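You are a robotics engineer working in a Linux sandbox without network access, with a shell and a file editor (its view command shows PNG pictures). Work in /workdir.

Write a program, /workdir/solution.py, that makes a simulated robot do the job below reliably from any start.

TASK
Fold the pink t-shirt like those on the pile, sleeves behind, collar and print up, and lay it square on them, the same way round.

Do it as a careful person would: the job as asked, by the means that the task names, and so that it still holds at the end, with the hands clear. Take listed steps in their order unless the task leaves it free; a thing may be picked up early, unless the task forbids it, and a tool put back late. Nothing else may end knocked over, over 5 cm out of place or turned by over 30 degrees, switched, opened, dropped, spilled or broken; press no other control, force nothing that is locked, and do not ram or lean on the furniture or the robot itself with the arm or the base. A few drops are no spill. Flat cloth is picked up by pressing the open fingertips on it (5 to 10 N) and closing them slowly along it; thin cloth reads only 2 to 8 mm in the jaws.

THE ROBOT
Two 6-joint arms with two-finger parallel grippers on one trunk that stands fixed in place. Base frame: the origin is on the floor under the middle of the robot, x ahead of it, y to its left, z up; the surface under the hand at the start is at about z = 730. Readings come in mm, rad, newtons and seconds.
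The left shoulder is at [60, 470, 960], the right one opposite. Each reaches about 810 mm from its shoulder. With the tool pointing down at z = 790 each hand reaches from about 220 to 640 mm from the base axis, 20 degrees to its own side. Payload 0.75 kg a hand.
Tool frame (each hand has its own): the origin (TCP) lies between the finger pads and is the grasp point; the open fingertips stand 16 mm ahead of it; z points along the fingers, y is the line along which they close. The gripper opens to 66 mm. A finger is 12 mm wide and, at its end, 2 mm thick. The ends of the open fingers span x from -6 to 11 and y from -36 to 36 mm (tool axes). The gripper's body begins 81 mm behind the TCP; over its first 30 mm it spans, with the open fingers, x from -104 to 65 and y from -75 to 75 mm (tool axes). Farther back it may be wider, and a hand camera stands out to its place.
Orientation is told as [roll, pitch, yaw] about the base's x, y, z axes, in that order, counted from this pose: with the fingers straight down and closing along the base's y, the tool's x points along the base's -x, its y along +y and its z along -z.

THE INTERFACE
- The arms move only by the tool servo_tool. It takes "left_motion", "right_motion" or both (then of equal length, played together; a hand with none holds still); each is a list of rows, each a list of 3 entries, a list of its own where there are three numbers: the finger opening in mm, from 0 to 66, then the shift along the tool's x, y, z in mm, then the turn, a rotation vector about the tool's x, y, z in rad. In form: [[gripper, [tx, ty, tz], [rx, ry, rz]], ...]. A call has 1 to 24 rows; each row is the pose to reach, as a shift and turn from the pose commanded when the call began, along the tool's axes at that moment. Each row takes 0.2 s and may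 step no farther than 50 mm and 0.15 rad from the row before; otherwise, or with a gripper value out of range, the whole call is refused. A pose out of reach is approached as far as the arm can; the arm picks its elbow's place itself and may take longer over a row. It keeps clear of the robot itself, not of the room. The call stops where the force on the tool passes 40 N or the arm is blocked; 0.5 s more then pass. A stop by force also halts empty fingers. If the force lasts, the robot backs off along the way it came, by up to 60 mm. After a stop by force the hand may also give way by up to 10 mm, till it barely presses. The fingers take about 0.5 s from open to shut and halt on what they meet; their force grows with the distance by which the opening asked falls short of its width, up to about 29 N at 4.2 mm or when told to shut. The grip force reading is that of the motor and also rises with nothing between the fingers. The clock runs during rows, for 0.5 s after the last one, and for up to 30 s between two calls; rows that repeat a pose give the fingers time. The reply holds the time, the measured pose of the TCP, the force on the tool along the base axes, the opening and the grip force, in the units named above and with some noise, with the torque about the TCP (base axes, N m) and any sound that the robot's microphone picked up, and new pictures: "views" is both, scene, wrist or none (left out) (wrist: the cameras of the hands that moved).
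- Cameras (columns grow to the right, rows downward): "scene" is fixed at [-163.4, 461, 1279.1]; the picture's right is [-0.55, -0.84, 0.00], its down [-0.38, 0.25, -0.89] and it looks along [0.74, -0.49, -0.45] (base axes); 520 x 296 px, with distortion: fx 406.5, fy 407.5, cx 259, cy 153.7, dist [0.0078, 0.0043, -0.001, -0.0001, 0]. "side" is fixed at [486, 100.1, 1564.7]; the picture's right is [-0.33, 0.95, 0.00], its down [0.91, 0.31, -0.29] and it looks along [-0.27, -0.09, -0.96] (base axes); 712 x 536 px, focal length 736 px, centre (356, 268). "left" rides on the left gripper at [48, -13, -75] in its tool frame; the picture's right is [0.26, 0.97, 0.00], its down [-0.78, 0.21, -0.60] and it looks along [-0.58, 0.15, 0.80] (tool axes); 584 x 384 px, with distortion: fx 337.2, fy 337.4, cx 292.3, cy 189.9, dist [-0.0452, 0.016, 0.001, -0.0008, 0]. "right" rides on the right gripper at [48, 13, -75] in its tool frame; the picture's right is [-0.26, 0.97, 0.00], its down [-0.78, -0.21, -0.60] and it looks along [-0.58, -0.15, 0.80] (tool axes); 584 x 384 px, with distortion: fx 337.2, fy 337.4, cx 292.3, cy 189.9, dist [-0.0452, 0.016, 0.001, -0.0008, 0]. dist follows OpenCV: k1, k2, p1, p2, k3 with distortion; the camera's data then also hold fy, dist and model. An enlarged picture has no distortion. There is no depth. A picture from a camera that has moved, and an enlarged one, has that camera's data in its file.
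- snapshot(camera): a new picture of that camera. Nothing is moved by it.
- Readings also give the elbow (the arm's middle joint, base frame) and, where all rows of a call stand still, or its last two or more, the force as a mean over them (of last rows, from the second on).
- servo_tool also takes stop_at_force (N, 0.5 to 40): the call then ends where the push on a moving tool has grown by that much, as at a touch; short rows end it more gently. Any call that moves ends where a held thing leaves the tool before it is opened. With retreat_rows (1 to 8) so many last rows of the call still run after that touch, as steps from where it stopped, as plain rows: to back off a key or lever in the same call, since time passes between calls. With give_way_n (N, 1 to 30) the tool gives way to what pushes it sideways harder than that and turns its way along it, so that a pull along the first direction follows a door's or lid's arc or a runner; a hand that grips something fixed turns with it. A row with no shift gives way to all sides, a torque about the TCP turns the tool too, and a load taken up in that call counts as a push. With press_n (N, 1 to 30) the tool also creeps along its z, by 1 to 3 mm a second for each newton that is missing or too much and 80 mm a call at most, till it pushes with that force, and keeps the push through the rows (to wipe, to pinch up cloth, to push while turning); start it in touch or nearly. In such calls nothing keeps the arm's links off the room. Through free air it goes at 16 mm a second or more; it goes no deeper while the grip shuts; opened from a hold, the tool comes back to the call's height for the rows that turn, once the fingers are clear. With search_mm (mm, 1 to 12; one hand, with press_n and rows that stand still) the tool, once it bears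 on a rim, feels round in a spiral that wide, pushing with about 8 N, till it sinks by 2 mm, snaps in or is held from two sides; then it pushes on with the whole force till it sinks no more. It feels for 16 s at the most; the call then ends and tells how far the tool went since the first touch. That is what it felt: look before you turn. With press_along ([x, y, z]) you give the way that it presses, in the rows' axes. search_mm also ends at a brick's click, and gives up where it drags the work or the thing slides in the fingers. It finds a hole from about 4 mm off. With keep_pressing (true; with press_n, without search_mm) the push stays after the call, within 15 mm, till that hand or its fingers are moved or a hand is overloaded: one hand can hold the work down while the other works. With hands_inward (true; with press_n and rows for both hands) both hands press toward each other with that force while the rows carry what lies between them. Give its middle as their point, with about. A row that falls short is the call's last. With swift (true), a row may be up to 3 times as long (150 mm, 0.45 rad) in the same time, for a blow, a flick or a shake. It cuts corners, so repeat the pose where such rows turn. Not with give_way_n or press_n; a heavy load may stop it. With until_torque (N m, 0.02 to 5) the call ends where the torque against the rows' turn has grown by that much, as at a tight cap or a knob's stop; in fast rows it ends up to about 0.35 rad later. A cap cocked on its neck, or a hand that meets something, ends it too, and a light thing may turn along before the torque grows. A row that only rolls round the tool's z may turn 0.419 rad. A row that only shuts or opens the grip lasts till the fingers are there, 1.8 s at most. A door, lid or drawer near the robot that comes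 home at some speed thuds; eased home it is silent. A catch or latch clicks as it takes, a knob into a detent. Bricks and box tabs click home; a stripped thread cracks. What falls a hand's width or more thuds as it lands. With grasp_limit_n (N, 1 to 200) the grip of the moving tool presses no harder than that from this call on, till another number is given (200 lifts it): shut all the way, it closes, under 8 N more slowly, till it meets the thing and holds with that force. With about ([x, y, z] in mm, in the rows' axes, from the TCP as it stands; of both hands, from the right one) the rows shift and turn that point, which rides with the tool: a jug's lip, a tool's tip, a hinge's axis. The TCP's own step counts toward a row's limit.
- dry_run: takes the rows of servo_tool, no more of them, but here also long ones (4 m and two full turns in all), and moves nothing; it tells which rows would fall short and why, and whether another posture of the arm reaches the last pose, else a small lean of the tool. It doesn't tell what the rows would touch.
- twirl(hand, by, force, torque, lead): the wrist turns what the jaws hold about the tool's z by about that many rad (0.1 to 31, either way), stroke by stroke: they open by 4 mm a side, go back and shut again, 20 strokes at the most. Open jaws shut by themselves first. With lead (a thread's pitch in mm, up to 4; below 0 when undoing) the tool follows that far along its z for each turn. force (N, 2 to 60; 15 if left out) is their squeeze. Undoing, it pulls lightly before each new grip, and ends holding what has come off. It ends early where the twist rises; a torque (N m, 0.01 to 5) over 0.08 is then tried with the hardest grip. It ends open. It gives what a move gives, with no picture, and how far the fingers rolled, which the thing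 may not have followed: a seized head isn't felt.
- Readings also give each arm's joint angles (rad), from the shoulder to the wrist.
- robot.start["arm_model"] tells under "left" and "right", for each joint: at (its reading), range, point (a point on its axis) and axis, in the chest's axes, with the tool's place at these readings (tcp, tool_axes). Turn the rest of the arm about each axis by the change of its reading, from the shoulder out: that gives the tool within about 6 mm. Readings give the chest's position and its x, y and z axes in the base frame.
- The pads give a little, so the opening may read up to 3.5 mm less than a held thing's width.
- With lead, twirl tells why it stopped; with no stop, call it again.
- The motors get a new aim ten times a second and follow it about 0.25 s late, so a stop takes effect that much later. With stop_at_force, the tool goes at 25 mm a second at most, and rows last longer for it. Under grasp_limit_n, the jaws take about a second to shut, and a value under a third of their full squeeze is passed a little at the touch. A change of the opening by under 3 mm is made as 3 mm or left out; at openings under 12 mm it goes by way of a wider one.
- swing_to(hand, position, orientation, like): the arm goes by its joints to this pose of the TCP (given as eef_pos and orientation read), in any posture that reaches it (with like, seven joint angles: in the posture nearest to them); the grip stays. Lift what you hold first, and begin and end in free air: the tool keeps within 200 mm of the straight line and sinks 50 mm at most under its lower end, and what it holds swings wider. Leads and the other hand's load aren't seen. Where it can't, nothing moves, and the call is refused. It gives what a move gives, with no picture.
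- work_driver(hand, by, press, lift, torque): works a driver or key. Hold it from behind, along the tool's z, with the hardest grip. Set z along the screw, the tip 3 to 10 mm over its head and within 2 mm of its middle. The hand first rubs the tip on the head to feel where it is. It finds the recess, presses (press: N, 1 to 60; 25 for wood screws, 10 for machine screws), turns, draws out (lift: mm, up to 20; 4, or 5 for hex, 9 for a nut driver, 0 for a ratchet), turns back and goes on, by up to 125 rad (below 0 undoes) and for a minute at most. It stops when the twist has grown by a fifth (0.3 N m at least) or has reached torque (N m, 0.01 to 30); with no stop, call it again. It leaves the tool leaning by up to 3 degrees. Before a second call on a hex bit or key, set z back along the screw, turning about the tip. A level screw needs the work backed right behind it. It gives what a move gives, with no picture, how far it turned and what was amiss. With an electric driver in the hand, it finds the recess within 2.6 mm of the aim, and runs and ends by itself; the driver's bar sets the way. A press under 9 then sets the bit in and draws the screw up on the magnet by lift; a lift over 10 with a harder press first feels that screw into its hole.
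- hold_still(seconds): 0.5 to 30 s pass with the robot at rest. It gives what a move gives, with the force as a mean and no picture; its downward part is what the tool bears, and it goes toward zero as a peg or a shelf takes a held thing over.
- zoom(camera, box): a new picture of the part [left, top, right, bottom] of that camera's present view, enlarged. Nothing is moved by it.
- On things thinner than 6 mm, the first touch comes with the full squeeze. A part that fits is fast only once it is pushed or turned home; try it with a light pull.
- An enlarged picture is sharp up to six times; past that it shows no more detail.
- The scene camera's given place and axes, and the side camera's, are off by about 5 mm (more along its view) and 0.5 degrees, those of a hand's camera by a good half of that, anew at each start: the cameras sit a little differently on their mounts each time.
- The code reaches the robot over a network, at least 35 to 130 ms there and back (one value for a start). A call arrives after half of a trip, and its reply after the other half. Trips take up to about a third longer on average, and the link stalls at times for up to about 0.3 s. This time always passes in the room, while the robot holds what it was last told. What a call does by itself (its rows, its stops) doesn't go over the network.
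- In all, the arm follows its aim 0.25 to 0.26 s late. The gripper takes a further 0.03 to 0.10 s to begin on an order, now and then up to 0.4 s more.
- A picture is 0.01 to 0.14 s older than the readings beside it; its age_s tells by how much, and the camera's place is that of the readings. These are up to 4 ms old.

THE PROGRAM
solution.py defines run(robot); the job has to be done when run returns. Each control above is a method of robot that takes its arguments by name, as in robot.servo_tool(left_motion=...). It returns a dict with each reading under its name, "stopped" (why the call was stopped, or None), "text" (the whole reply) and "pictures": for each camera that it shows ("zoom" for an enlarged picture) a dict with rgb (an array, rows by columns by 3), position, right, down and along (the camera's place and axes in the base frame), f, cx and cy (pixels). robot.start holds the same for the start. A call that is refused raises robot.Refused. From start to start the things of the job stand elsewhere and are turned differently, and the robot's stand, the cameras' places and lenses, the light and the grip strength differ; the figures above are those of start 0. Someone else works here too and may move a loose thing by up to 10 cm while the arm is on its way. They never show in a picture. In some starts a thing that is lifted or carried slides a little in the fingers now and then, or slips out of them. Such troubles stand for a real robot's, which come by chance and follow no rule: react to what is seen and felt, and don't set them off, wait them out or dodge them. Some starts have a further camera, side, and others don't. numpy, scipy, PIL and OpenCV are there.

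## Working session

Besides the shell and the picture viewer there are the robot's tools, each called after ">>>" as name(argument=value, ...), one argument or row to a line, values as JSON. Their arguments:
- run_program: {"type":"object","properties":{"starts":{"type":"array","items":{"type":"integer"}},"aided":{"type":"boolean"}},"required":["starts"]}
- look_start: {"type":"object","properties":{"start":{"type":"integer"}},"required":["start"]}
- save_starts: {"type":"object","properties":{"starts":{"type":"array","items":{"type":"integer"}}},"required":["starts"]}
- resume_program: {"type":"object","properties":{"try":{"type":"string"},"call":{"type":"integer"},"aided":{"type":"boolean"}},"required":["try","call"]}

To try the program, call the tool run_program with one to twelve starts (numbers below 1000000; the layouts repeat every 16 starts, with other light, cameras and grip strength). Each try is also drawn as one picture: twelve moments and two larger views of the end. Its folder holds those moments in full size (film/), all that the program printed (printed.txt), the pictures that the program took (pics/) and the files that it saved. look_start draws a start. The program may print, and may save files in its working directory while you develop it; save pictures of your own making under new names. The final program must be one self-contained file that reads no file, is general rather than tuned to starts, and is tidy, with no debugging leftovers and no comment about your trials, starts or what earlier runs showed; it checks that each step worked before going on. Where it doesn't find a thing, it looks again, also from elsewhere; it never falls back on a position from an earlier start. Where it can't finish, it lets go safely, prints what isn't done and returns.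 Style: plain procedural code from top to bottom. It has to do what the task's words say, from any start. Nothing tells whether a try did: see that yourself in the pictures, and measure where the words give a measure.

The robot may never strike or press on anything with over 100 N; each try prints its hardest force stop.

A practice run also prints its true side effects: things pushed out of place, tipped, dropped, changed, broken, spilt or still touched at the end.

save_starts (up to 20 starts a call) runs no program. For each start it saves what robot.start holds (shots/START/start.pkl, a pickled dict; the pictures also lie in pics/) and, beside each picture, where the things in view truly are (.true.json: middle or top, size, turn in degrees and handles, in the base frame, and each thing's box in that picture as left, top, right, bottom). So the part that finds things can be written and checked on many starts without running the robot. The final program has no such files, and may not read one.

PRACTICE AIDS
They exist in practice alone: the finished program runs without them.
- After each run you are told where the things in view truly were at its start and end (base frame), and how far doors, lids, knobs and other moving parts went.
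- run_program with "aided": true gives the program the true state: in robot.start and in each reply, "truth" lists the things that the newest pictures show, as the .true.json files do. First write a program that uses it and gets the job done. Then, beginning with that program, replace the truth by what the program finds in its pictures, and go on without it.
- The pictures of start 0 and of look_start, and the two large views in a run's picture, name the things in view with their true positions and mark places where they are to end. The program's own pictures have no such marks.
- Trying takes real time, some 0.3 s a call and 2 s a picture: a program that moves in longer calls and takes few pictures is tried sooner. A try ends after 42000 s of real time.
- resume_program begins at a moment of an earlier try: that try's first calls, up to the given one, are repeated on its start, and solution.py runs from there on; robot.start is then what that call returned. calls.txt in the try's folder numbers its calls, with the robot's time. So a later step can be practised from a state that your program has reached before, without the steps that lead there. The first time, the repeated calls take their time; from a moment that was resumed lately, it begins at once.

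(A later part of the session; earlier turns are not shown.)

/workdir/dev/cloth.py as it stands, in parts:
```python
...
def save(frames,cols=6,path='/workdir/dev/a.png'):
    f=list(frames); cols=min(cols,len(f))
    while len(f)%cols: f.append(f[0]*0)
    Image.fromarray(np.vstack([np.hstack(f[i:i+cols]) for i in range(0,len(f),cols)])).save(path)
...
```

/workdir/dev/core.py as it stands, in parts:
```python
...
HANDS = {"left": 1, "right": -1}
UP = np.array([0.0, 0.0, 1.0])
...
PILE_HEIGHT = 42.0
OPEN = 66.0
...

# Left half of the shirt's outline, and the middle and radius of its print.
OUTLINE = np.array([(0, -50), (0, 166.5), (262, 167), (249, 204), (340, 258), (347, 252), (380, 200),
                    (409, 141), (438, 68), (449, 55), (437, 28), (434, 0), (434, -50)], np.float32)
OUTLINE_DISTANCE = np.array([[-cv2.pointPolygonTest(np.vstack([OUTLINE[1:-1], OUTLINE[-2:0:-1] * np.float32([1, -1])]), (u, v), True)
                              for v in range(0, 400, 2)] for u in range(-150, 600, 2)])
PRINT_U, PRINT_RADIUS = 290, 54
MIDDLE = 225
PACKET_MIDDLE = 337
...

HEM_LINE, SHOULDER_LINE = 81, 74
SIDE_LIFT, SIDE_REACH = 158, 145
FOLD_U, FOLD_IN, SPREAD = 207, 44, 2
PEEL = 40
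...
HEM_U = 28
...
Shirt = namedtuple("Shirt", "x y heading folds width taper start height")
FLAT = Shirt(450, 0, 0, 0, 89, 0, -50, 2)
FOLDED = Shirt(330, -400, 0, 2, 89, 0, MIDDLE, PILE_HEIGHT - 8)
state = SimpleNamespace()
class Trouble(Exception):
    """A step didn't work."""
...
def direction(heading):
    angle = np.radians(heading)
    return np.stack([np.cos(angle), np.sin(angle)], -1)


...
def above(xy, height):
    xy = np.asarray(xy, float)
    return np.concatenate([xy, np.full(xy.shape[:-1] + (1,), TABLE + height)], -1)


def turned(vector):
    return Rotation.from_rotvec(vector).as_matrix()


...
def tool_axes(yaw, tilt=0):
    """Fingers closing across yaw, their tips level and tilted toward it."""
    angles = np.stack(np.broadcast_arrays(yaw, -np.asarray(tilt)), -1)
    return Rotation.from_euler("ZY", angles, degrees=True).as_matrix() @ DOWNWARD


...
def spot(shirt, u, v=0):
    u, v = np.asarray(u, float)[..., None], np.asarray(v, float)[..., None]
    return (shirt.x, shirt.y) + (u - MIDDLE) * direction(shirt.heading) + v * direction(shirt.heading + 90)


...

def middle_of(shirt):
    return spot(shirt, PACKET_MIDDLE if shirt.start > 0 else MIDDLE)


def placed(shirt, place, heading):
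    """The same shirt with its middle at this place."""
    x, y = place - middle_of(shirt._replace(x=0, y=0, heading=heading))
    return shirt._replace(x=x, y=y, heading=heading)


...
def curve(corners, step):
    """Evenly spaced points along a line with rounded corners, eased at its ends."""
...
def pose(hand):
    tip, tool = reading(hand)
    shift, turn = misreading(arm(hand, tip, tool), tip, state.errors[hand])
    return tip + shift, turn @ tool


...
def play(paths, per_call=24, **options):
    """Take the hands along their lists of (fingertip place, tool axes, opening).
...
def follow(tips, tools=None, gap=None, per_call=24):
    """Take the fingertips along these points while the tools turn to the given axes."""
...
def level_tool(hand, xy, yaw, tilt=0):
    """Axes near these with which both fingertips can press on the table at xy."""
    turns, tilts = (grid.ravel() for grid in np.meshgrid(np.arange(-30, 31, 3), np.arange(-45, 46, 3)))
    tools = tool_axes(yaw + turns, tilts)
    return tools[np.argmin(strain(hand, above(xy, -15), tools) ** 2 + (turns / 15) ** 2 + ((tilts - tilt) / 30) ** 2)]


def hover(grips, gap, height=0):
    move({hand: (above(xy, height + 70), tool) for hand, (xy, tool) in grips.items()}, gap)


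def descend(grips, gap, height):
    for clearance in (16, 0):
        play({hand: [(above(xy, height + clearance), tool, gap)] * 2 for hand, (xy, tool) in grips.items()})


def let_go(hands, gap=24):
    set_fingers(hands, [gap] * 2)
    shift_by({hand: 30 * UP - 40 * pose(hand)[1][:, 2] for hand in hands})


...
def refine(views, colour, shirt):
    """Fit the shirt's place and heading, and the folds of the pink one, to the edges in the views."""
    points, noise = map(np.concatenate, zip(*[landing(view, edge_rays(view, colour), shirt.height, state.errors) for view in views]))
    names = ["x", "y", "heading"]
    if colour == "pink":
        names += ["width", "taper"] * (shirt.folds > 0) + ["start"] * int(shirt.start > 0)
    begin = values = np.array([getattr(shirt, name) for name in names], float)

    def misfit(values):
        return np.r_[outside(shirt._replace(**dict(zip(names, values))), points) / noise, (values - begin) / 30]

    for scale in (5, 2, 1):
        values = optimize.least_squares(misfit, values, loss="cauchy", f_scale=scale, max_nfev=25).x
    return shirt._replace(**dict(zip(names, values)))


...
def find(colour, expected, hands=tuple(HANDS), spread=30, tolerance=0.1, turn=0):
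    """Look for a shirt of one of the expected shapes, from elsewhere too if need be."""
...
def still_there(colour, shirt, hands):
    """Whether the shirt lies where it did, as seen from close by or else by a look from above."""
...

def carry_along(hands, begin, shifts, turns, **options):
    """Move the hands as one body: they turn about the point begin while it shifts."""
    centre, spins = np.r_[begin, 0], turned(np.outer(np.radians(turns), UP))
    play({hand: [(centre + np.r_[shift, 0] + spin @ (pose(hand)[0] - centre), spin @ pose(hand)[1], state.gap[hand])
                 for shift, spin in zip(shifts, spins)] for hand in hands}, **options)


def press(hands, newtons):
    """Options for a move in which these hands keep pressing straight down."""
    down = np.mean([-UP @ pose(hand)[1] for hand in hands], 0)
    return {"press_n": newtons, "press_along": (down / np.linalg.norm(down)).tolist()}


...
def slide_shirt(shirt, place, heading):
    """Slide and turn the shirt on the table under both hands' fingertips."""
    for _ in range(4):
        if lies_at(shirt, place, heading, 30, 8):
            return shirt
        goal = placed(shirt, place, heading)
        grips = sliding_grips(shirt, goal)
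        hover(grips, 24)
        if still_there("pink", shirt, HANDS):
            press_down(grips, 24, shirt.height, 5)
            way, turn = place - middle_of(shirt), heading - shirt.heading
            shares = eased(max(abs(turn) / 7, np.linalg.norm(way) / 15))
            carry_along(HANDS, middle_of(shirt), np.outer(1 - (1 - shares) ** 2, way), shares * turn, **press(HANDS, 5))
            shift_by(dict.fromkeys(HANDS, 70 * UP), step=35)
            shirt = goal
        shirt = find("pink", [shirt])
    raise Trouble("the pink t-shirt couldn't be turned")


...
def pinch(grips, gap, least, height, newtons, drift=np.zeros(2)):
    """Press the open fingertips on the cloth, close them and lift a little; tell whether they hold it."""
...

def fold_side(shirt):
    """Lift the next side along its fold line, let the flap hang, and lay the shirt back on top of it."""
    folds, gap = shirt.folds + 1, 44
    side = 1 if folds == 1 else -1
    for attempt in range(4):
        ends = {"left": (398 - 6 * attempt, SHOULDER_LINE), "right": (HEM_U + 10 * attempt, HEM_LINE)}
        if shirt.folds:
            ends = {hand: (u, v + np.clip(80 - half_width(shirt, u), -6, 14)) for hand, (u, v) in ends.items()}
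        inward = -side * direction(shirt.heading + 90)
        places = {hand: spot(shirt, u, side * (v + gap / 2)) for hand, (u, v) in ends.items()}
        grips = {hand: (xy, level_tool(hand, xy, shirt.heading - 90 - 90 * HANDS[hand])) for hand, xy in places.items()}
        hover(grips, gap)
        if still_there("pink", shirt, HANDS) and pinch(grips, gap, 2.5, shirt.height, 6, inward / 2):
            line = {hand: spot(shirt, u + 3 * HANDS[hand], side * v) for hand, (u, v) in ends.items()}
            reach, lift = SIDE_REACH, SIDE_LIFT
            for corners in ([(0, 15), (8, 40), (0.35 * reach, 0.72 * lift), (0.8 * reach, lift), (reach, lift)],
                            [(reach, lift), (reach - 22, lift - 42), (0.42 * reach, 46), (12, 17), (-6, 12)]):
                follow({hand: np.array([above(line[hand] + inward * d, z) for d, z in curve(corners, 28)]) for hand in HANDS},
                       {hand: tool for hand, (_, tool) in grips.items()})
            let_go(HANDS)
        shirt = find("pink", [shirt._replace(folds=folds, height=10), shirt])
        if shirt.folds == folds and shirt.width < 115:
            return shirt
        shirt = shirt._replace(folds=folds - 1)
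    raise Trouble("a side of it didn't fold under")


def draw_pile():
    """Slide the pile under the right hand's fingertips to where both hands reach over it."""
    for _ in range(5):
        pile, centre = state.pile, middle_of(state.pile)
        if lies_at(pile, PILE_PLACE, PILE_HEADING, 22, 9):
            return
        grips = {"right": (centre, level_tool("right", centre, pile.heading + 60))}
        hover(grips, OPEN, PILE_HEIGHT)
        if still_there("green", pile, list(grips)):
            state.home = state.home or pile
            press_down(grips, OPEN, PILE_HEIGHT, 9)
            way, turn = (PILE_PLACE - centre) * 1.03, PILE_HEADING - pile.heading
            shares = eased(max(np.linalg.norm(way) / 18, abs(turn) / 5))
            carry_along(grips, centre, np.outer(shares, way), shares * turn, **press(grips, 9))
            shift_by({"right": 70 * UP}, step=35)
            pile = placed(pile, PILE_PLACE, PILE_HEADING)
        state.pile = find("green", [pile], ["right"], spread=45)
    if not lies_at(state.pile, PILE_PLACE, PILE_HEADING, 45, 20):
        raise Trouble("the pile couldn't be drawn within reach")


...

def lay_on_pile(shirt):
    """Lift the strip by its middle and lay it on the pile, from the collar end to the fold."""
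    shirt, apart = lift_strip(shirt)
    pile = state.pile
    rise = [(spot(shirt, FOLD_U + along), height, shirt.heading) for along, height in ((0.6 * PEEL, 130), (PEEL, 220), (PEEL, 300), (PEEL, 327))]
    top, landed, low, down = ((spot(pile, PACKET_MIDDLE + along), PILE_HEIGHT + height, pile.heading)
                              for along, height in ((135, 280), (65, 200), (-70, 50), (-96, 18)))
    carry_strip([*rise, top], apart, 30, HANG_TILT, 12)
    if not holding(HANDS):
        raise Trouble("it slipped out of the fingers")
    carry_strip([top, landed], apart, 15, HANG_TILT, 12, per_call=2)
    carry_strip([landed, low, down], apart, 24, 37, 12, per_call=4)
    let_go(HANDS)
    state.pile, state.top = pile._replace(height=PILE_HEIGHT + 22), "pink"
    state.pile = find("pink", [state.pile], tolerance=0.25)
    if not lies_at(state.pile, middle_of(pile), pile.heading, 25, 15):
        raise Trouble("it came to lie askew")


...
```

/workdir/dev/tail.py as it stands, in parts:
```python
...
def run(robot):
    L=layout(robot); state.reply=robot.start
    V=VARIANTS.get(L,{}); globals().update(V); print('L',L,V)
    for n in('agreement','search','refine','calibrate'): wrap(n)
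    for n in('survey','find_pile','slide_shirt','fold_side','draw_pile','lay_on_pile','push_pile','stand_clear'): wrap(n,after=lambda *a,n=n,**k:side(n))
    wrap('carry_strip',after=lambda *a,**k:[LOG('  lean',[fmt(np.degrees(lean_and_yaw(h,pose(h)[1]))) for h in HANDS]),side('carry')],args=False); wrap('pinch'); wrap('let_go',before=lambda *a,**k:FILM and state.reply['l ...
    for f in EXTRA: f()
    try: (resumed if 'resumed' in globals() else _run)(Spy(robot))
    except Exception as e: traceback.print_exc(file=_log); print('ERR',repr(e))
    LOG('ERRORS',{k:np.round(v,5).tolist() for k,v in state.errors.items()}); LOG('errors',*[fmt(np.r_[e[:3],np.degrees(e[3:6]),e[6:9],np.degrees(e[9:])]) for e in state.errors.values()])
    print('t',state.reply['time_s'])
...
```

View /workdir/dev/b.png

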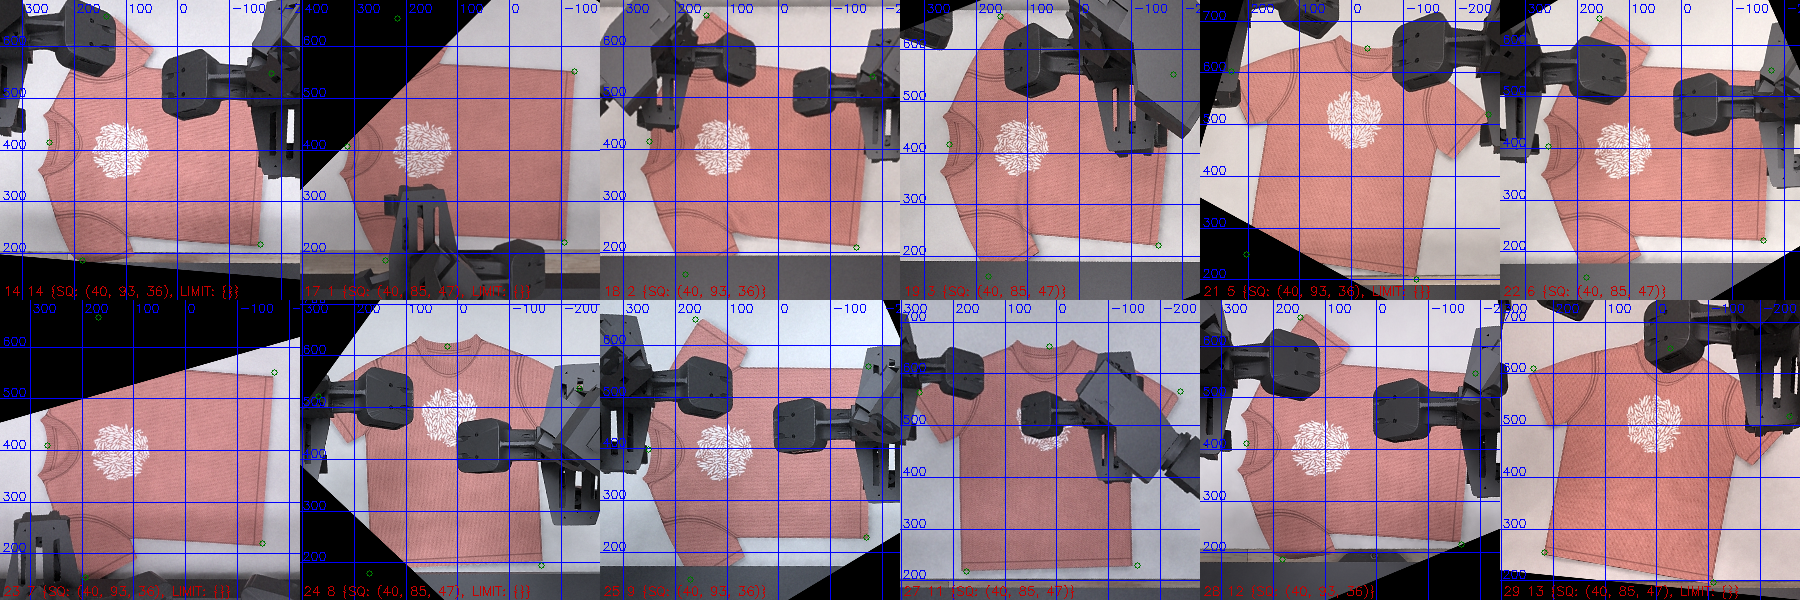

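View /workdir/dev/d.png

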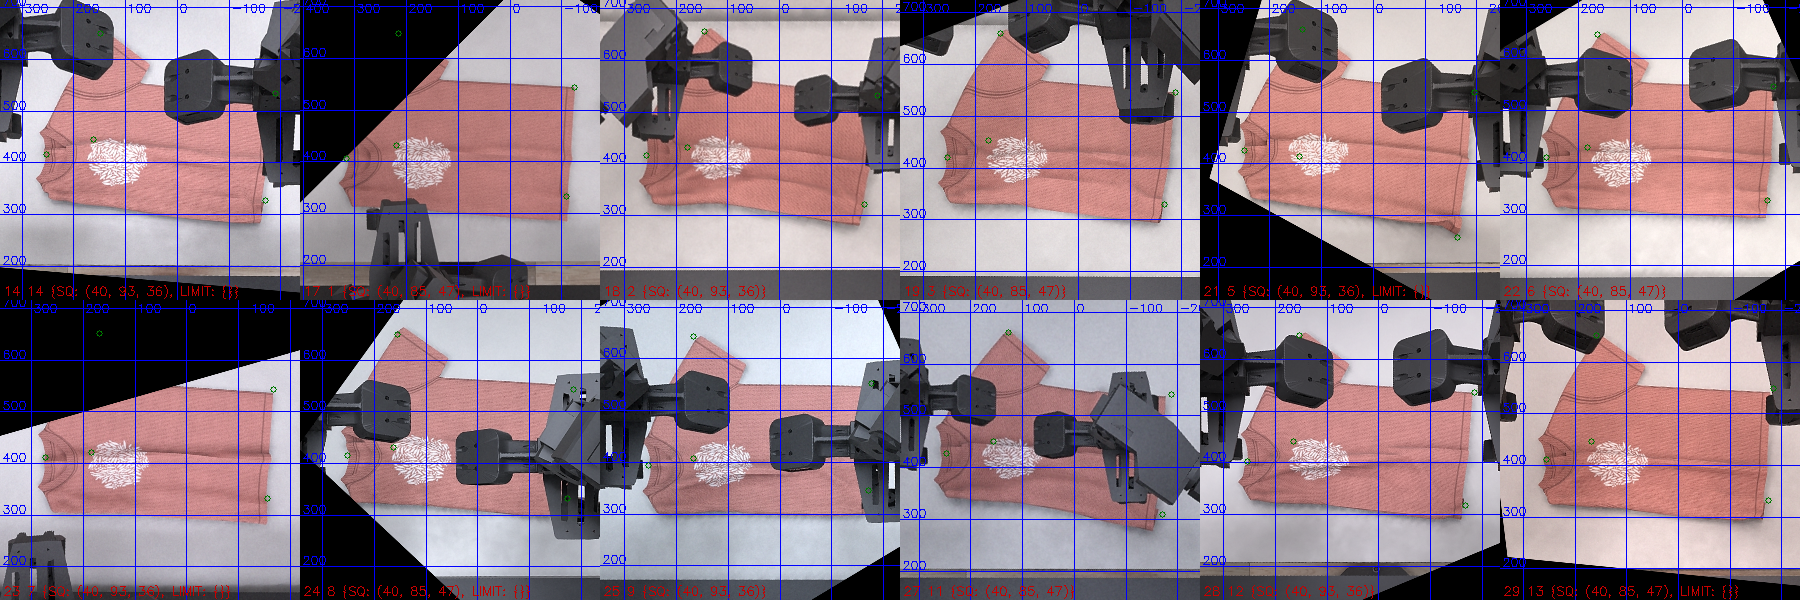

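```bash
cd /workdir/dev; rm -f a.png; python st.py 023 slide_shirt:1 4 450 21 24 27 29; cp a.png b.png; python st.py 024 slide_shirt:1 4 450 21 24 27 29; python -c "
from PIL import Image;import numpy as np
Image.fromarray(np.vstack([np.array(Image.open('b.png')),np.array(Image.open('a.png'))])).save('a.png')"; grep -n "slide_shirt\|TRUE slide" ../runs/024_start21/log.txt | cut -c1-220
```

```text
43: 27.1 slide_shirt (S(488,-77,-10,0,89,0,-50,2),[440,20],-9.62) -> S(440,14,-9,0,89,0,-50,2)
44: 27.1   TRUE slide_shirt [[249,204,732],[201,-124,732],[520,-264,732],[604,233,732],[649,-30,732]] [451,3,732] 738
57: 43.1 slide_shirt (S(440,14,-9,0,89,0,-50,2),[400,40],90) -> S(403,64,83,0,89,0,-50,2)
58: 43.1   TRUE slide_shirt [[212,-145,732],[541,-187,732],[663,127,732],[186,175,696],[420,239,732]] [401,46,732] 754
142:128.8 slide_shirt (S(389,50,83,2,90,-4,-50,10),[420,118],5) -> S(428,115,10,2,93,1,-50,10)
143:128.8   TRUE slide_shirt [[191,151,727],[213,44,732],[542,156,736],[524,115,731],[623,145,732]] [430,107,738] 763
```

View /workdir/dev/a.png

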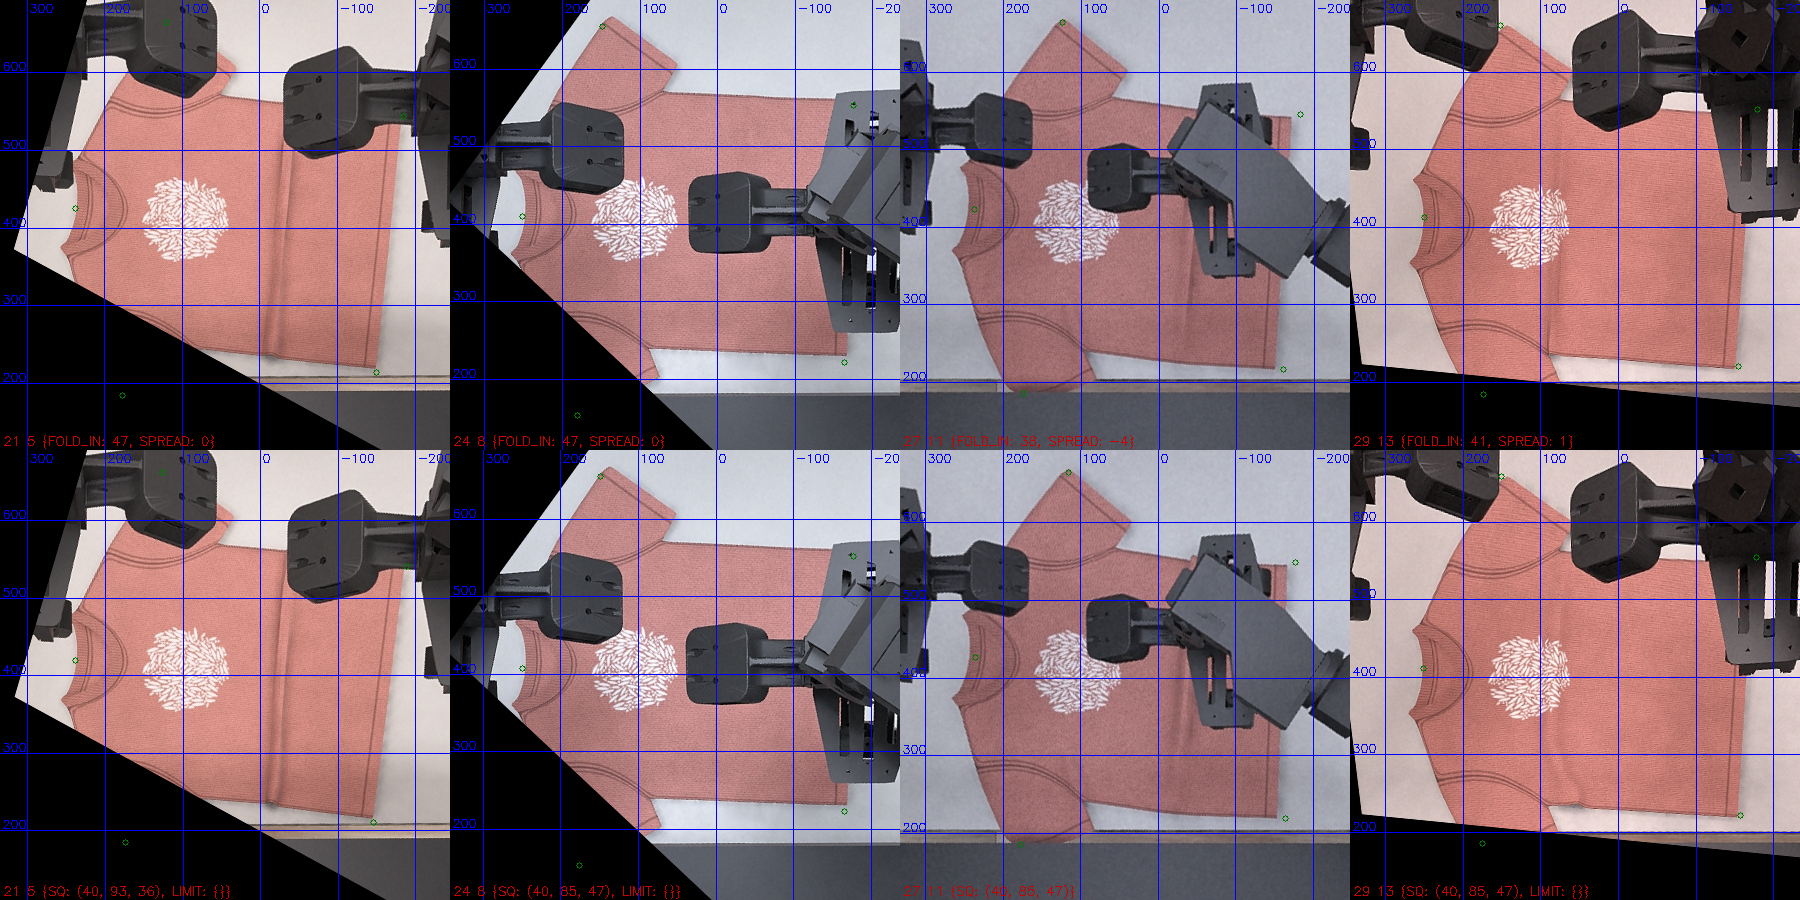

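```bash
cd /workdir/dev; cp core.py core_024.py; python - <<'E'
s=open('core.py').read()
def rep(a,b):
    global s
    assert s.count(a)==1,(s.count(a),a); s=s.replace(a,b)
rep('''# Left half of the shirt's outline, and the middle and radius of its print.
OUTLINE = np.array([(0, -50), (0, 166.5), (262, 167), (249, 204), (340, 258), (347, 252), (380, 200),
                    (409, 141), (438, 68), (449, 55), (437, 28), (434, 0), (434, -50)], np.float32)
OUTLINE_DISTANCE = np.array([[-cv2.pointPolygonTest(np.vstack([OUTLINE[1:-1], OUTLINE[-2:0:-1] * np.float32([1, -1])]), (u, v), True)
                              for v in range(0, 400, 2)] for u in range(-150, 600, 2)])
''','''# The shirt's outline, running on past the hem, and the middle and radius of its print.
LEFT_HALF = np.array([(-50, 166.5), (262, 167), (249, 204), (340, 258), (347, 252), (380, 200),
                      (409, 141), (438, 68), (449, 55), (437, 28), (434, 1)])
OUTLINE = np.vstack([LEFT_HALF, LEFT_HALF[::-1] * [1, -1]]).astype(np.float32)
OUTLINE_DISTANCE = np.array([[-cv2.pointPolygonTest(OUTLINE, (u, v), True) for v in range(0, 400, 2)] for u in range(-150, 600, 2)])
''')
rep('FLAT = Shirt(450, 0, 0, 0, 89, 0, -50, 2)','FLAT = Shirt(450, 0, 0, 0, 89, 0, 0, 2)')
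rep('''def middle_of(shirt):
    return spot(shirt, PACKET_MIDDLE if shirt.start > 0 else MIDDLE)''','''def is_packet(shirt):
    return shirt.start > MIDDLE / 2


def middle_of(shirt):
    return spot(shirt, PACKET_MIDDLE if is_packet(shirt) else MIDDLE)''')
rep('''["start"] * int(shirt.start > 0)''','''["start"] * int(shirt.folds == 0 or is_packet(shirt))''')
rep('''    for scale in (5, 2, 1):
        values = optimize.least_squares(misfit, values, loss''','''    for scale in (10, 5, 2, 1):
        values = optimize.least_squares(misfit, values, loss''')
rep('''def carry_along(hands, begin, shifts, turns, **options):
    """Move the hands as one body: they turn about the point begin while it shifts."""
    centre, spins = np.r_[begin, 0], turned(np.outer(np.radians(turns), UP))
    play({hand: [(centre + np.r_[shift, 0] + spin @ (pose(hand)[0] - centre), spin @ pose(hand)[1], state.gap[hand])
                 for shift, spin in zip(shifts, spins)] for hand in hands}, **options)
''','''def carry_along(hands, begin, shifts, turns, stretch=0, **options):
    """Move the hands as one body: they turn about the point begin while it shifts, and draw apart by the share stretch."""
    centre, spins = np.r_[begin, 0], turned(np.outer(np.radians(turns), UP))
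    scales = 1 + np.outer(np.linspace(0, stretch, len(turns)), [1, 1, 0])
    play({hand: [(centre + np.r_[shift, 0] + spin @ (pose(hand)[0] - centre) * scale, spin @ pose(hand)[1], state.gap[hand])
                 for shift, spin, scale in zip(shifts, spins, scales)] for hand in hands}, **options)
''')
rep('''shares * turn, **press(HANDS, 5))''','''shares * turn, STRETCH, **press(HANDS, 5))''')
rep('''HEM_LINE, SHOULDER_LINE = 81, 74
SIDE_LIFT, SIDE_REACH = 158, 145
''','''STRETCH = 0.06
LINES = ((81, 74), (81, 74))
RISE = [(0, 15), (8, 40), (51, 114), (116, 158), (145, 158)]
FALL = [(145, 158), (123, 116), (61, 46), (12, 17)]
BACK = (22, 18)
''')
a=s.index('def fold_side(shirt):'); b=s.index('def draw_pile():')
s=s[:a]+'''def fold_side(shirt):
    """Lift the next side along its fold line, let the flap hang, and lay the shirt back on top of it."""
    side, gap = (1, -1)[shirt.folds], 44
    for attempt in range(4):
        ends = {"left": (396 - 6 * attempt, LINES[shirt.folds][1]), "right": (shirt.start + HEM_U + 6 * attempt, LINES[shirt.folds][0])}
        inward = -side * direction(shirt.heading + 90)
        places = {hand: spot(shirt, u, side * (v + gap / 2)) for hand, (u, v) in ends.items()}
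        grips = {hand: (xy, level_tool(hand, xy, shirt.heading - 90 - 90 * HANDS[hand])) for hand, xy in places.items()}
        hover(grips, gap)
        shapes = [shirt]
        if still_there("pink", shirt, HANDS) and pinch(grips, gap, 2.5, shirt.height, 6, inward / 2):
            taut = 3 + max(shirt.start, 0) / 2
            line = {hand: spot(shirt, u + taut * HANDS[hand], side * v) for hand, (u, v) in ends.items()}
            for corners in (RISE, FALL + [(-BACK[shirt.folds], 12)]):
                follow({hand: np.array([above(line[hand] + inward * d, z) for d, z in curve(corners, 28)]) for hand in HANDS},
                       {hand: tool for hand, (_, tool) in grips.items()})
            let_go(HANDS)
            shapes.insert(0, shirt._replace(folds=shirt.folds + 1, start=0, height=10))
        seen = find("pink", shapes)
        if seen.folds > shirt.folds and seen.width < 115:
            return seen
        shirt = seen if seen.folds == shirt.folds else placed(shirt, middle_of(seen), seen.heading)
    raise Trouble("a side of it didn't fold under")


'''+s[b:]
rep('''def lay_on_pile(shirt):''','''def square_up(pile):
    """Nudge both sides of the folded shirt in line with the pile's."""
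    def beside(v):
        return {hand: (spot(pile, PACKET_MIDDLE + 40, side * v), tool_axes(pile.heading - side * 90, 12)) for hand, side in HANDS.items()}

    hover(beside(140), OPEN, PILE_HEIGHT)
    descend(beside(140), OPEN, 37)
    for stops in ([(115, 37)] * 2, [(92, 37)] * 2, [(92, 37)] * 2, [(107, 40), (127, 52), (132, 90), (132, 130)]):
        play({hand: [(above(beside(v)[hand][0], height), beside(v)[hand][1], OPEN) for v, height in stops] for hand in HANDS})


def lay_on_pile(shirt):''')
rep('''    state.pile, state.top = pile._replace(height=PILE_HEIGHT + 22), "pink"
''','''    state.pile, state.top = pile._replace(height=PILE_HEIGHT + 22), "pink"
    square_up(pile)
''')
open('core.py','w').write(s)
E
cat > v4.py <<'E'
G=dict(RISE=[(0,15),(22,42),(72,102),(122,152),(148,158)],FALL=[(148,158),(123,116),(61,46),(12,17)])
VA=[dict(BACK=(22,6)),dict(BACK=(22,18)),dict(BACK=(22,18),**G),dict(BACK=(32,28),**G)]
VARIANTS={L:VA[k%4] for k,L in enumerate((14,1,2,3,5,6,7,8,9,11,12,13))}
E
sed -i "s/print('L',L,V)/print('L',L,{k:(v if k not in ('RISE','FALL') else v[1]) for k,v in V.items() if k!='FALL'})/" tail.py
cat core.py tail.py v4.py > ../solution.py; cat fk.py; python fk.py 0 12 | tail -20
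```

```text
"""kinematic check of core.py with the vision replaced by the expected places"""
import sys,json,pickle,inspect,numpy as np,importlib
import core
from core import *
from lib1 import LAY,PILE
np.set_printoptions(precision=0,suppress=True,linewidth=200)
BODY=np.vstack([GRIPPER,[[0,0,0],[0,0,-180],[0,0,-216]]])
PUSH=core.push_pile
class Fake:
    class Refused(Exception): pass
    def __init__(s,i):
        s.start=pickle.load(open(f'/workdir/shots/{i}/start.pkl','rb')); s.t=0; s.log={}
        s.c={h:[np.array(s.start[h+'_eef_pos'],float),Rotation.from_euler('xyz',s.start[h+'_orientation']).as_matrix()@DOWNWARD,66] for h in HANDS}
        s.track=[]
    def reply(s):
        r=dict(time_s=s.t,stopped=None,text='time_s',pictures={c:None for c in('left','right','side','scene')})
        for h,(p,R,g) in s.c.items():
            r.update({h+'_eef_pos':p.copy(),h+'_orientation':Rotation.from_matrix(R@DOWNWARD).as_euler('xyz'),h+'_grip_width':max(g,5),h+'_gripper_force':25,h+'_ft_force':[0,0,0]})
        return r
    def servo_tool(s,views=None,**k):
        names=[f.function for f in inspect.stack(0)][1:]; names=names[:names.index('run')][::-1]; tag='.'.join(names[1:3] if names[0]=='fold_and_stack' else names[:2])
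        L=s.log.setdefault(tag,dict(t=0,left=0,right=0,gap=999,calls=0)); n=max(len(k.get(h+'_motion') or []) for h in HANDS); assert n<=24
        poses={}
        for h in s.c:
            rows=k.get(h+'_motion'); p,R,g=s.c[h]
            if not rows: poses[h]=[(p+16*R[:,2],R)]*n; continue
            a,b=np.zeros(3),Rotation.identity(); poses[h]=[]
            for g,t,w in rows:
                assert np.linalg.norm(t-a)<=50.01 and (b.inv()*Rotation.from_rotvec(w)).magnitude()<=.1501,(tag,t,a,w); a,b=np.array(t),Rotation.from_rotvec(w)
                Q=R@b.as_matrix(); poses[h].append((p+R@a+16*Q[:,2],Q)); st=float(strain(h,*poses[h][-1]))
                if st>L[h]: L[h]=st; L[h+'at']=poses[h][-1][0]
            s.c[h]=[p+R@a,R@b.as_matrix(),g]
            if 'press_n' in k: p,R,g=s.c[h]; z=772 if 'draw' in tag else 733; p[2]=z-16*R[2,2]
        for (p,R),(q,Q) in zip(poses['left'],poses['right']):
            A,B=p+BODY@R.T,q+BODY@Q.T; L['gap']=min(L['gap'],np.linalg.norm(A[:,None]-B,axis=-1).min()); s.track.append((tag,p,R,q,Q))
        s.t+=.2*n+.6; L['t']+=.2*n+.6; L['calls']+=1; return s.reply()
def check(i,verbose=False):
    tr=[t for t in json.load(open(f'../shots/{i}/pics/000_side.true.json'))['things'] if 'pink' in t['name']][0]
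    a,b=np.array(tr['own_corners'][0][:2]),np.array(tr['own_corners'][1][:2]); hd=heading_of(a-b)-90; c=(a+b)/2+225*direction(hd)
    flat=FLAT._replace(x=c[0],y=c[1],heading=hd); home=placed(FOLDED,np.array(PILE[i][:2],float),PILE[i][2]+90)
    core.take_views=lambda cams:[]
    first={'pink':[flat]*99,'green':[home]*2}
    core.search=lambda views,colour,shirt,spread:(flat if shirt is FLAT else shirt) if colour=='pink' else (home if shirt is FOLDED else shirt)
    core.calibrate=lambda v,s:s; core.refine=lambda v,c,s:s; core.agreement=lambda *a:(1,0)
    core.max=lambda *a,**k:__builtins__.max(*a,**k) if len(a)>1 or k else __builtins__.max(list(a[0]) or [0])
    r=Fake(i); pushes=[]
    def pp(p,*a):
        q=PUSH(p,*a); pushes.append((middle_of(q).round().astype(int).tolist(),int(q.heading),int(np.degrees(np.arccos(-pose('right')[1][2,2]))),int(np.degrees(lean_and_yaw('right',pose('right')[1])[3])))); return q
    core.push_pile=pp
    try: core.run(r)
    except Trouble as e: print('TROUBLE',e)
    print(i,PILE[i][:2],PILE[i][2]+90,'pushes',pushes,'t %.0f'%r.t,'calls',sum(L['calls'] for L in r.log.values()))
    for tag,L in r.log.items():
        if verbose or L['left']>6 or L['right']>6 or L['gap']<28 or 'lay' in tag: print('   ',tag,'t%.0f'%L['t'],'gap %.0f'%L['gap'],*[f"{h} {L[h]:.0f} {L[h+'at']}" for h in HANDS if L[h]>3])
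    return r
if __name__=='__main__':
    for i in map(int,sys.argv[1:]): check(i,len(sys.argv)==2)
0 (438, -336) -9 pushes [([433, -338], -5, 19, -95)] t 152 calls 89
    lay_on_pile.lift_strip t13 gap 33
    lay_on_pile.carry_strip t13 gap 43
    lay_on_pile.let_go t2 gap 43
    lay_on_pile.square_up t8 gap 21
    lay_on_pile.find t2 gap 99
12 (540, -391) -25 pushes [([518, -412], 1, 21, -88), ([552, -413], -6, 7, -6)] t 166 calls 97
    lay_on_pile.lift_strip t13 gap 33
    lay_on_pile.carry_strip t13 gap 43
    lay_on_pile.let_go t2 gap 43
    lay_on_pile.square_up t8 gap 21
    lay_on_pile.find t2 gap 99
```

>>> run_program(
  starts=[14,17,18,19,21,22,23,24,25,27,28,29],
  aided=true,
)

```text
start 14: the program ran to its end; ended at 172 s after 154 calls; force stops 0; side effects: none; picture: runs/025_start14/film.png
truly, at the start (base frame, mm): stencilled pink t-shirt middle [449.0, -34.0, 732.0], its own corners (two of the hem, then the upper outer ends) [[225.0, 142.0, 732.0], [211.0, -191.0, 732.0], [553.0, -291.0, 733.0], [574.0, 213.0, 733.0]], the middle of its top edge [652.0, -43.0, 732.0], 100% lying open; folded green t-shirt middle [383.0, -454.0, 761.0], turned -99.0 degrees; folded yellow t-shirt middle [393.0, -457.0, 740.0], turned -101.0 degrees
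truly, at the end (base frame, mm): stencilled pink t-shirt middle [369.0, -446.0, 785.0], its own corners (two of the hem, then the upper outer ends) [[456.0, -384.0, 773.0], [435.0, -494.0, 776.0], [435.0, -447.0, 783.0], [408.0, -450.0, 788.0]], the middle of its top edge [480.0, -482.0, 773.0], 31% lying open; folded green t-shirt middle [386.0, -449.0, 761.0], turned -99.0 degrees; folded yellow t-shirt middle [397.0, -451.0, 740.0], turned -102.0 degrees
L 14 {'BACK': (22, 6)}
t 172.0

start 17: the program ran to its end; ended at 177 s after 155 calls; force stops 0; side effects: none; picture: runs/025_start17/film.png
truly, at the start (base frame, mm): stencilled pink t-shirt middle [463.0, 142.0, 732.0], its own corners (two of the hem, then the upper outer ends) [[226.0, 301.0, 732.0], [237.0, -32.0, 732.0], [586.0, -106.0, 733.0], [569.0, 398.0, 733.0]], the middle of its top edge [666.0, 149.0, 732.0], 100% lying open; folded green t-shirt middle [475.0, -314.0, 761.0], turned -61.0 degrees; folded yellow t-shirt middle [481.0, -309.0, 740.0], turned -64.0 degrees
truly, at the end (base frame, mm): stencilled pink t-shirt middle [450.0, -310.0, 785.0], its own corners (two of the hem, then the upper outer ends) [[416.0, -201.0, 732.0], [544.0, -362.0, 777.0], [491.0, -264.0, 781.0], [466.0, -254.0, 773.0]], the middle of its top edge [573.0, -259.0, 773.0], 33% lying open; folded green t-shirt middle [467.0, -307.0, 761.0], turned -60.0 degrees; folded yellow t-shirt middle [474.0, -303.0, 740.0], turned -63.0 degrees; shut orange tin middle [358.0, -608.0, 740.0], turned -110.0 degrees; shut purple tin middle [300.0, -670.0, 740.0], turned -78.0 degrees; shut green tin middle [407.0, -675.0, 740.0], turned -85.0 degrees
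L 1 {'BACK': (22, 18)}
t 176.8

start 18: the program ran to its end; ended at 175 s after 159 calls; force stops 0; side effects: none; picture: runs/025_start18/film.png
truly, at the start (base frame, mm): stencilled pink t-shirt middle [446.0, -35.0, 732.0], its own corners (two of the hem, then the upper outer ends) [[213.0, 130.0, 732.0], [216.0, -203.0, 732.0], [563.0, -286.0, 733.0], [559.0, 218.0, 733.0]], the middle of its top edge [649.0, -34.0, 732.0], 100% lying open; folded green t-shirt middle [422.0, -545.0, 761.0], turned -60.0 degrees; folded yellow t-shirt middle [428.0, -540.0, 740.0], turned -62.0 degrees
truly, at the end (base frame, mm): stencilled pink t-shirt middle [414.0, -557.0, 783.0], its own corners (two of the hem, then the upper outer ends) [[427.0, -443.0, 769.0], [511.0, -600.0, 778.0], [457.0, -525.0, 779.0], [453.0, -491.0, 773.0]], the middle of its top edge [532.0, -509.0, 773.0], 33% lying open; folded yellow t-shirt middle [435.0, -536.0, 740.0], turned -61.0 degrees
L 2 {'BACK': (22, 18), 'RISE': (22, 42)}
t 175.1

start 19: the program ran to its end; ended at 176 s after 155 calls; force stops 0; side effects: none; picture: runs/025_start19/film.png
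truly, at the start (base frame, mm): stencilled pink t-shirt middle [424.0, 12.0, 732.0], its own corners (two of the hem, then the upper outer ends) [[192.0, 177.0, 732.0], [194.0, -156.0, 732.0], [540.0, -239.0, 733.0], [537.0, 265.0, 733.0]], the middle of its top edge [627.0, 13.0, 732.0], 100% lying open; folded green t-shirt middle [439.0, -445.0, 761.0], turned -109.0 degrees; folded yellow t-shirt middle [449.0, -443.0, 740.0], turned -112.0 degrees
truly, at the end (base frame, mm): stencilled pink t-shirt middle [428.0, -440.0, 784.0], its own corners (two of the hem, then the upper outer ends) [[502.0, -320.0, 732.0], [485.0, -524.0, 777.0], [496.0, -447.0, 780.0], [479.0, -411.0, 777.0]], the middle of its top edge [541.0, -485.0, 773.0], 33% lying open; folded green t-shirt middle [444.0, -442.0, 761.0], turned -105.0 degrees; folded yellow t-shirt middle [454.0, -440.0, 740.0], turned -110.0 degrees
L 3 {'BACK': (32, 28), 'RISE': (22, 42)}
t 176.0

start 21: the program ran to its end; ended at 195 s after 172 calls; force stops 0; side effects: none; picture: runs/025_start21/film.png
truly, at the start (base frame, mm): stencilled pink t-shirt middle [497.0, -88.0, 732.0], its own corners (two of the hem, then the upper outer ends) [[298.0, 116.0, 732.0], [240.0, -212.0, 732.0], [567.0, -356.0, 733.0], [653.0, 141.0, 733.0]], the middle of its top edge [697.0, -123.0, 732.0], 100% lying open
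truly, at the end (base frame, mm): stencilled pink t-shirt middle [501.0, -542.0, 785.0], its own corners (two of the hem, then the upper outer ends) [[550.0, -461.0, 776.0], [586.0, -544.0, 776.0], [561.0, -500.0, 784.0], [553.0, -527.0, 783.0]], the middle of its top edge [610.0, -520.0, 773.0], 29% lying open; folded green t-shirt middle [518.0, -543.0, 761.0], turned -69.0 degrees; folded yellow t-shirt middle [527.0, -532.0, 740.0], turned -72.0 degrees
L 5 {'BACK': (22, 6)}
t 194.9

start 22: the program ran to its end; ended at 165 s after 152 calls; force stops 0; side effects: none; picture: runs/025_start22/film.png
truly, at the start (base frame, mm): stencilled pink t-shirt middle [465.0, 115.0, 732.0], its own corners (two of the hem, then the upper outer ends) [[226.0, 271.0, 732.0], [242.0, -62.0, 732.0], [592.0, -131.0, 733.0], [568.0, 373.0, 733.0]], the middle of its top edge [668.0, 125.0, 732.0], 100% lying open; folded green t-shirt middle [398.0, -393.0, 761.0], turned -101.0 degrees; folded yellow t-shirt middle [407.0, -395.0, 740.0], turned -104.0 degrees
truly, at the end (base frame, mm): stencilled pink t-shirt middle [391.0, -395.0, 782.0], its own corners (two of the hem, then the upper outer ends) [[438.0, -262.0, 732.0], [459.0, -484.0, 778.0], [431.0, -379.0, 777.0], [460.0, -354.0, 772.0]], the middle of its top edge [510.0, -423.0, 773.0], 34% lying open; folded green t-shirt middle [416.0, -398.0, 761.0], turned -93.0 degrees; folded yellow t-shirt middle [428.0, -396.0, 740.0], turned -95.0 degrees; shut orange tin middle [308.0, -658.0, 740.0], turned -110.0 degrees
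L 6 {'BACK': (22, 18)}
t 164.9

start 23: the program ran to its end; ended at 171 s after 155 calls; force stops 0; side effects: none; picture: runs/025_start23/film.png
truly, at the start (base frame, mm): stencilled pink t-shirt middle [463.0, 129.0, 732.0], its own corners (two of the hem, then the upper outer ends) [[204.0, 248.0, 732.0], [268.0, -79.0, 732.0], [624.0, -96.0, 732.0], [527.0, 399.0, 733.0]], the middle of its top edge [662.0, 169.0, 732.0], 100% lying open; folded green t-shirt middle [440.0, -347.0, 761.0], turned -86.0 degrees; folded yellow t-shirt middle [452.0, -340.0, 740.0], turned -89.0 degrees
truly, at the end (base frame, mm): stencilled pink t-shirt middle [421.0, -349.0, 785.0], its own corners (two of the hem, then the upper outer ends) [[484.0, -247.0, 762.0], [499.0, -402.0, 778.0], [474.0, -312.0, 782.0], [459.0, -348.0, 776.0]], the middle of its top edge [546.0, -355.0, 773.0], 29% lying open; folded green t-shirt middle [440.0, -351.0, 761.0], turned -86.0 degrees; folded yellow t-shirt middle [452.0, -342.0, 740.0], turned -89.0 degrees; shut orange tin middle [308.0, -608.0, 740.0], turned -110.0 degrees; shut green tin middle [357.0, -675.0, 740.0], turned -85.0 degrees; shut purple tin middle [250.0, -670.0, 740.0], turned -78.0 degrees
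L 7 {'BACK': (22, 18), 'RISE': (22, 42)}
t 170.8

start 24: the program ran to its end; ended at 194 s after 173 calls; force stops 0; side effects: none; picture: runs/025_start24/film.png
truly, at the start (base frame, mm): stencilled pink t-shirt middle [417.0, -122.0, 732.0], its own corners (two of the hem, then the upper outer ends) [[180.0, 37.0, 732.0], [191.0, -295.0, 732.0], [540.0, -370.0, 733.0], [522.0, 134.0, 732.0]], the middle of its top edge [620.0, -115.0, 732.0], 100% lying open; folded green t-shirt middle [430.0, -580.0, 761.0], turned -84.0 degrees; folded yellow t-shirt middle [442.0, -571.0, 740.0], turned -87.0 degrees
truly, at the end (base frame, mm): stencilled pink t-shirt middle [427.0, -575.0, 785.0], its own corners (two of the hem, then the upper outer ends) [[501.0, -499.0, 777.0], [518.0, -631.0, 778.0], [488.0, -545.0, 785.0], [461.0, -579.0, 779.0]], the middle of its top edge [547.0, -581.0, 773.0], 30% lying open; folded green t-shirt middle [448.0, -571.0, 761.0], turned -85.0 degrees; folded yellow t-shirt middle [461.0, -563.0, 740.0], turned -87.0 degrees
L 8 {'BACK': (32, 28), 'RISE': (22, 42)}
t 193.8

start 25: the program ran to its end; ended at 170 s after 152 calls; force stops 0; side effects: none; picture: runs/025_start25/film.png
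truly, at the start (base frame, mm): stencilled pink t-shirt middle [440.0, 121.0, 732.0], its own corners (two of the hem, then the upper outer ends) [[242.0, 326.0, 732.0], [183.0, -2.0, 732.0], [508.0, -148.0, 733.0], [598.0, 349.0, 733.0]], the middle of its top edge [640.0, 85.0, 732.0], 100% lying open; folded green t-shirt middle [495.0, -423.0, 761.0], turned -115.0 degrees; folded yellow t-shirt middle [504.0, -419.0, 740.0], turned -118.0 degrees
truly, at the end (base frame, mm): stencilled pink t-shirt middle [478.0, -410.0, 786.0], its own corners (two of the hem, then the upper outer ends) [[560.0, -370.0, 777.0], [537.0, -492.0, 778.0], [543.0, -400.0, 789.0], [515.0, -438.0, 772.0]], the middle of its top edge [593.0, -452.0, 773.0], 30% lying open; folded green t-shirt middle [490.0, -419.0, 761.0], turned -103.0 degrees; folded yellow t-shirt middle [501.0, -420.0, 740.0], turned -106.0 degrees; shut orange tin middle [308.0, -658.0, 740.0], turned -110.0 degrees
L 9 {'BACK': (22, 6)}
t 169.5

start 27: the program ran to its end; ended at 198 s after 170 calls; force stops 0; side effects: none; picture: runs/025_start27/film.png
truly, at the start (base frame, mm): stencilled pink t-shirt middle [464.0, -64.0, 732.0], its own corners (two of the hem, then the upper outer ends) [[233.0, 103.0, 732.0], [232.0, -230.0, 732.0], [578.0, -317.0, 733.0], [579.0, 188.0, 733.0]], the middle of its top edge [667.0, -64.0, 732.0], 100% lying open
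truly, at the end (base frame, mm): stencilled pink t-shirt middle [440.0, -509.0, 785.0], its own corners (two of the hem, then the upper outer ends) [[520.0, -454.0, 776.0], [517.0, -551.0, 776.0], [497.0, -497.0, 778.0], [476.0, -498.0, 784.0]], the middle of its top edge [561.0, -513.0, 773.0], 30% lying open; folded yellow t-shirt middle [472.0, -506.0, 740.0], turned -91.0 degrees
L 11 {'BACK': (22, 18)}
t 197.6

start 28: the program ran to its end; ended at 197 s after 172 calls; force stops 0; side effects: none; picture: runs/025_start28/film.png
truly, at the start (base frame, mm): stencilled pink t-shirt middle [481.0, 138.0, 732.0], its own corners (two of the hem, then the upper outer ends) [[270.0, 330.0, 732.0], [232.0, -1.0, 732.0], [567.0, -125.0, 733.0], [623.0, 376.0, 733.0]], the middle of its top edge [683.0, 116.0, 732.0], 100% lying open
truly, at the end (base frame, mm): stencilled pink t-shirt middle [545.0, -387.0, 785.0], its own corners (two of the hem, then the upper outer ends) [[626.0, -336.0, 777.0], [617.0, -431.0, 779.0], [604.0, -372.0, 781.0], [594.0, -397.0, 776.0]], the middle of its top edge [660.0, -431.0, 773.0], 31% lying open; folded green t-shirt middle [561.0, -393.0, 761.0], turned -98.0 degrees; folded yellow t-shirt middle [560.0, -396.0, 740.0], turned -97.0 degrees; shut orange tin middle [358.0, -658.0, 740.0], turned -110.0 degrees
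L 12 {'BACK': (22, 18), 'RISE': (22, 42)}
t 197.1

start 29: the program ran to its end; ended at 213 s after 174 calls; force stops 0; side effects: none; picture: runs/025_start29/film.png
truly, at the start (base frame, mm): stencilled pink t-shirt middle [499.0, -105.0, 732.0], its own corners (two of the hem, then the upper outer ends) [[305.0, 104.0, 732.0], [239.0, -223.0, 732.0], [562.0, -375.0, 733.0], [661.0, 120.0, 733.0]], the middle of its top edge [698.0, -145.0, 732.0], 100% lying open; folded green t-shirt middle [475.0, -528.0, 761.0], turned -60.0 degrees; folded yellow t-shirt middle [481.0, -523.0, 740.0], turned -63.0 degrees
truly, at the end (base frame, mm): stencilled pink t-shirt middle [469.0, -539.0, 782.0], its own corners (two of the hem, then the upper outer ends) [[440.0, -398.0, 732.0], [573.0, -547.0, 777.0], [500.0, -484.0, 789.0], [497.0, -484.0, 777.0]], the middle of its top edge [583.0, -494.0, 773.0], 33% lying open; folded green t-shirt middle [492.0, -529.0, 761.0], turned -57.0 degrees; folded yellow t-shirt middle [497.0, -522.0, 740.0], turned -59.0 degrees
L 13 {'BACK': (32, 28), 'RISE': (22, 42)}
t 212.9
```

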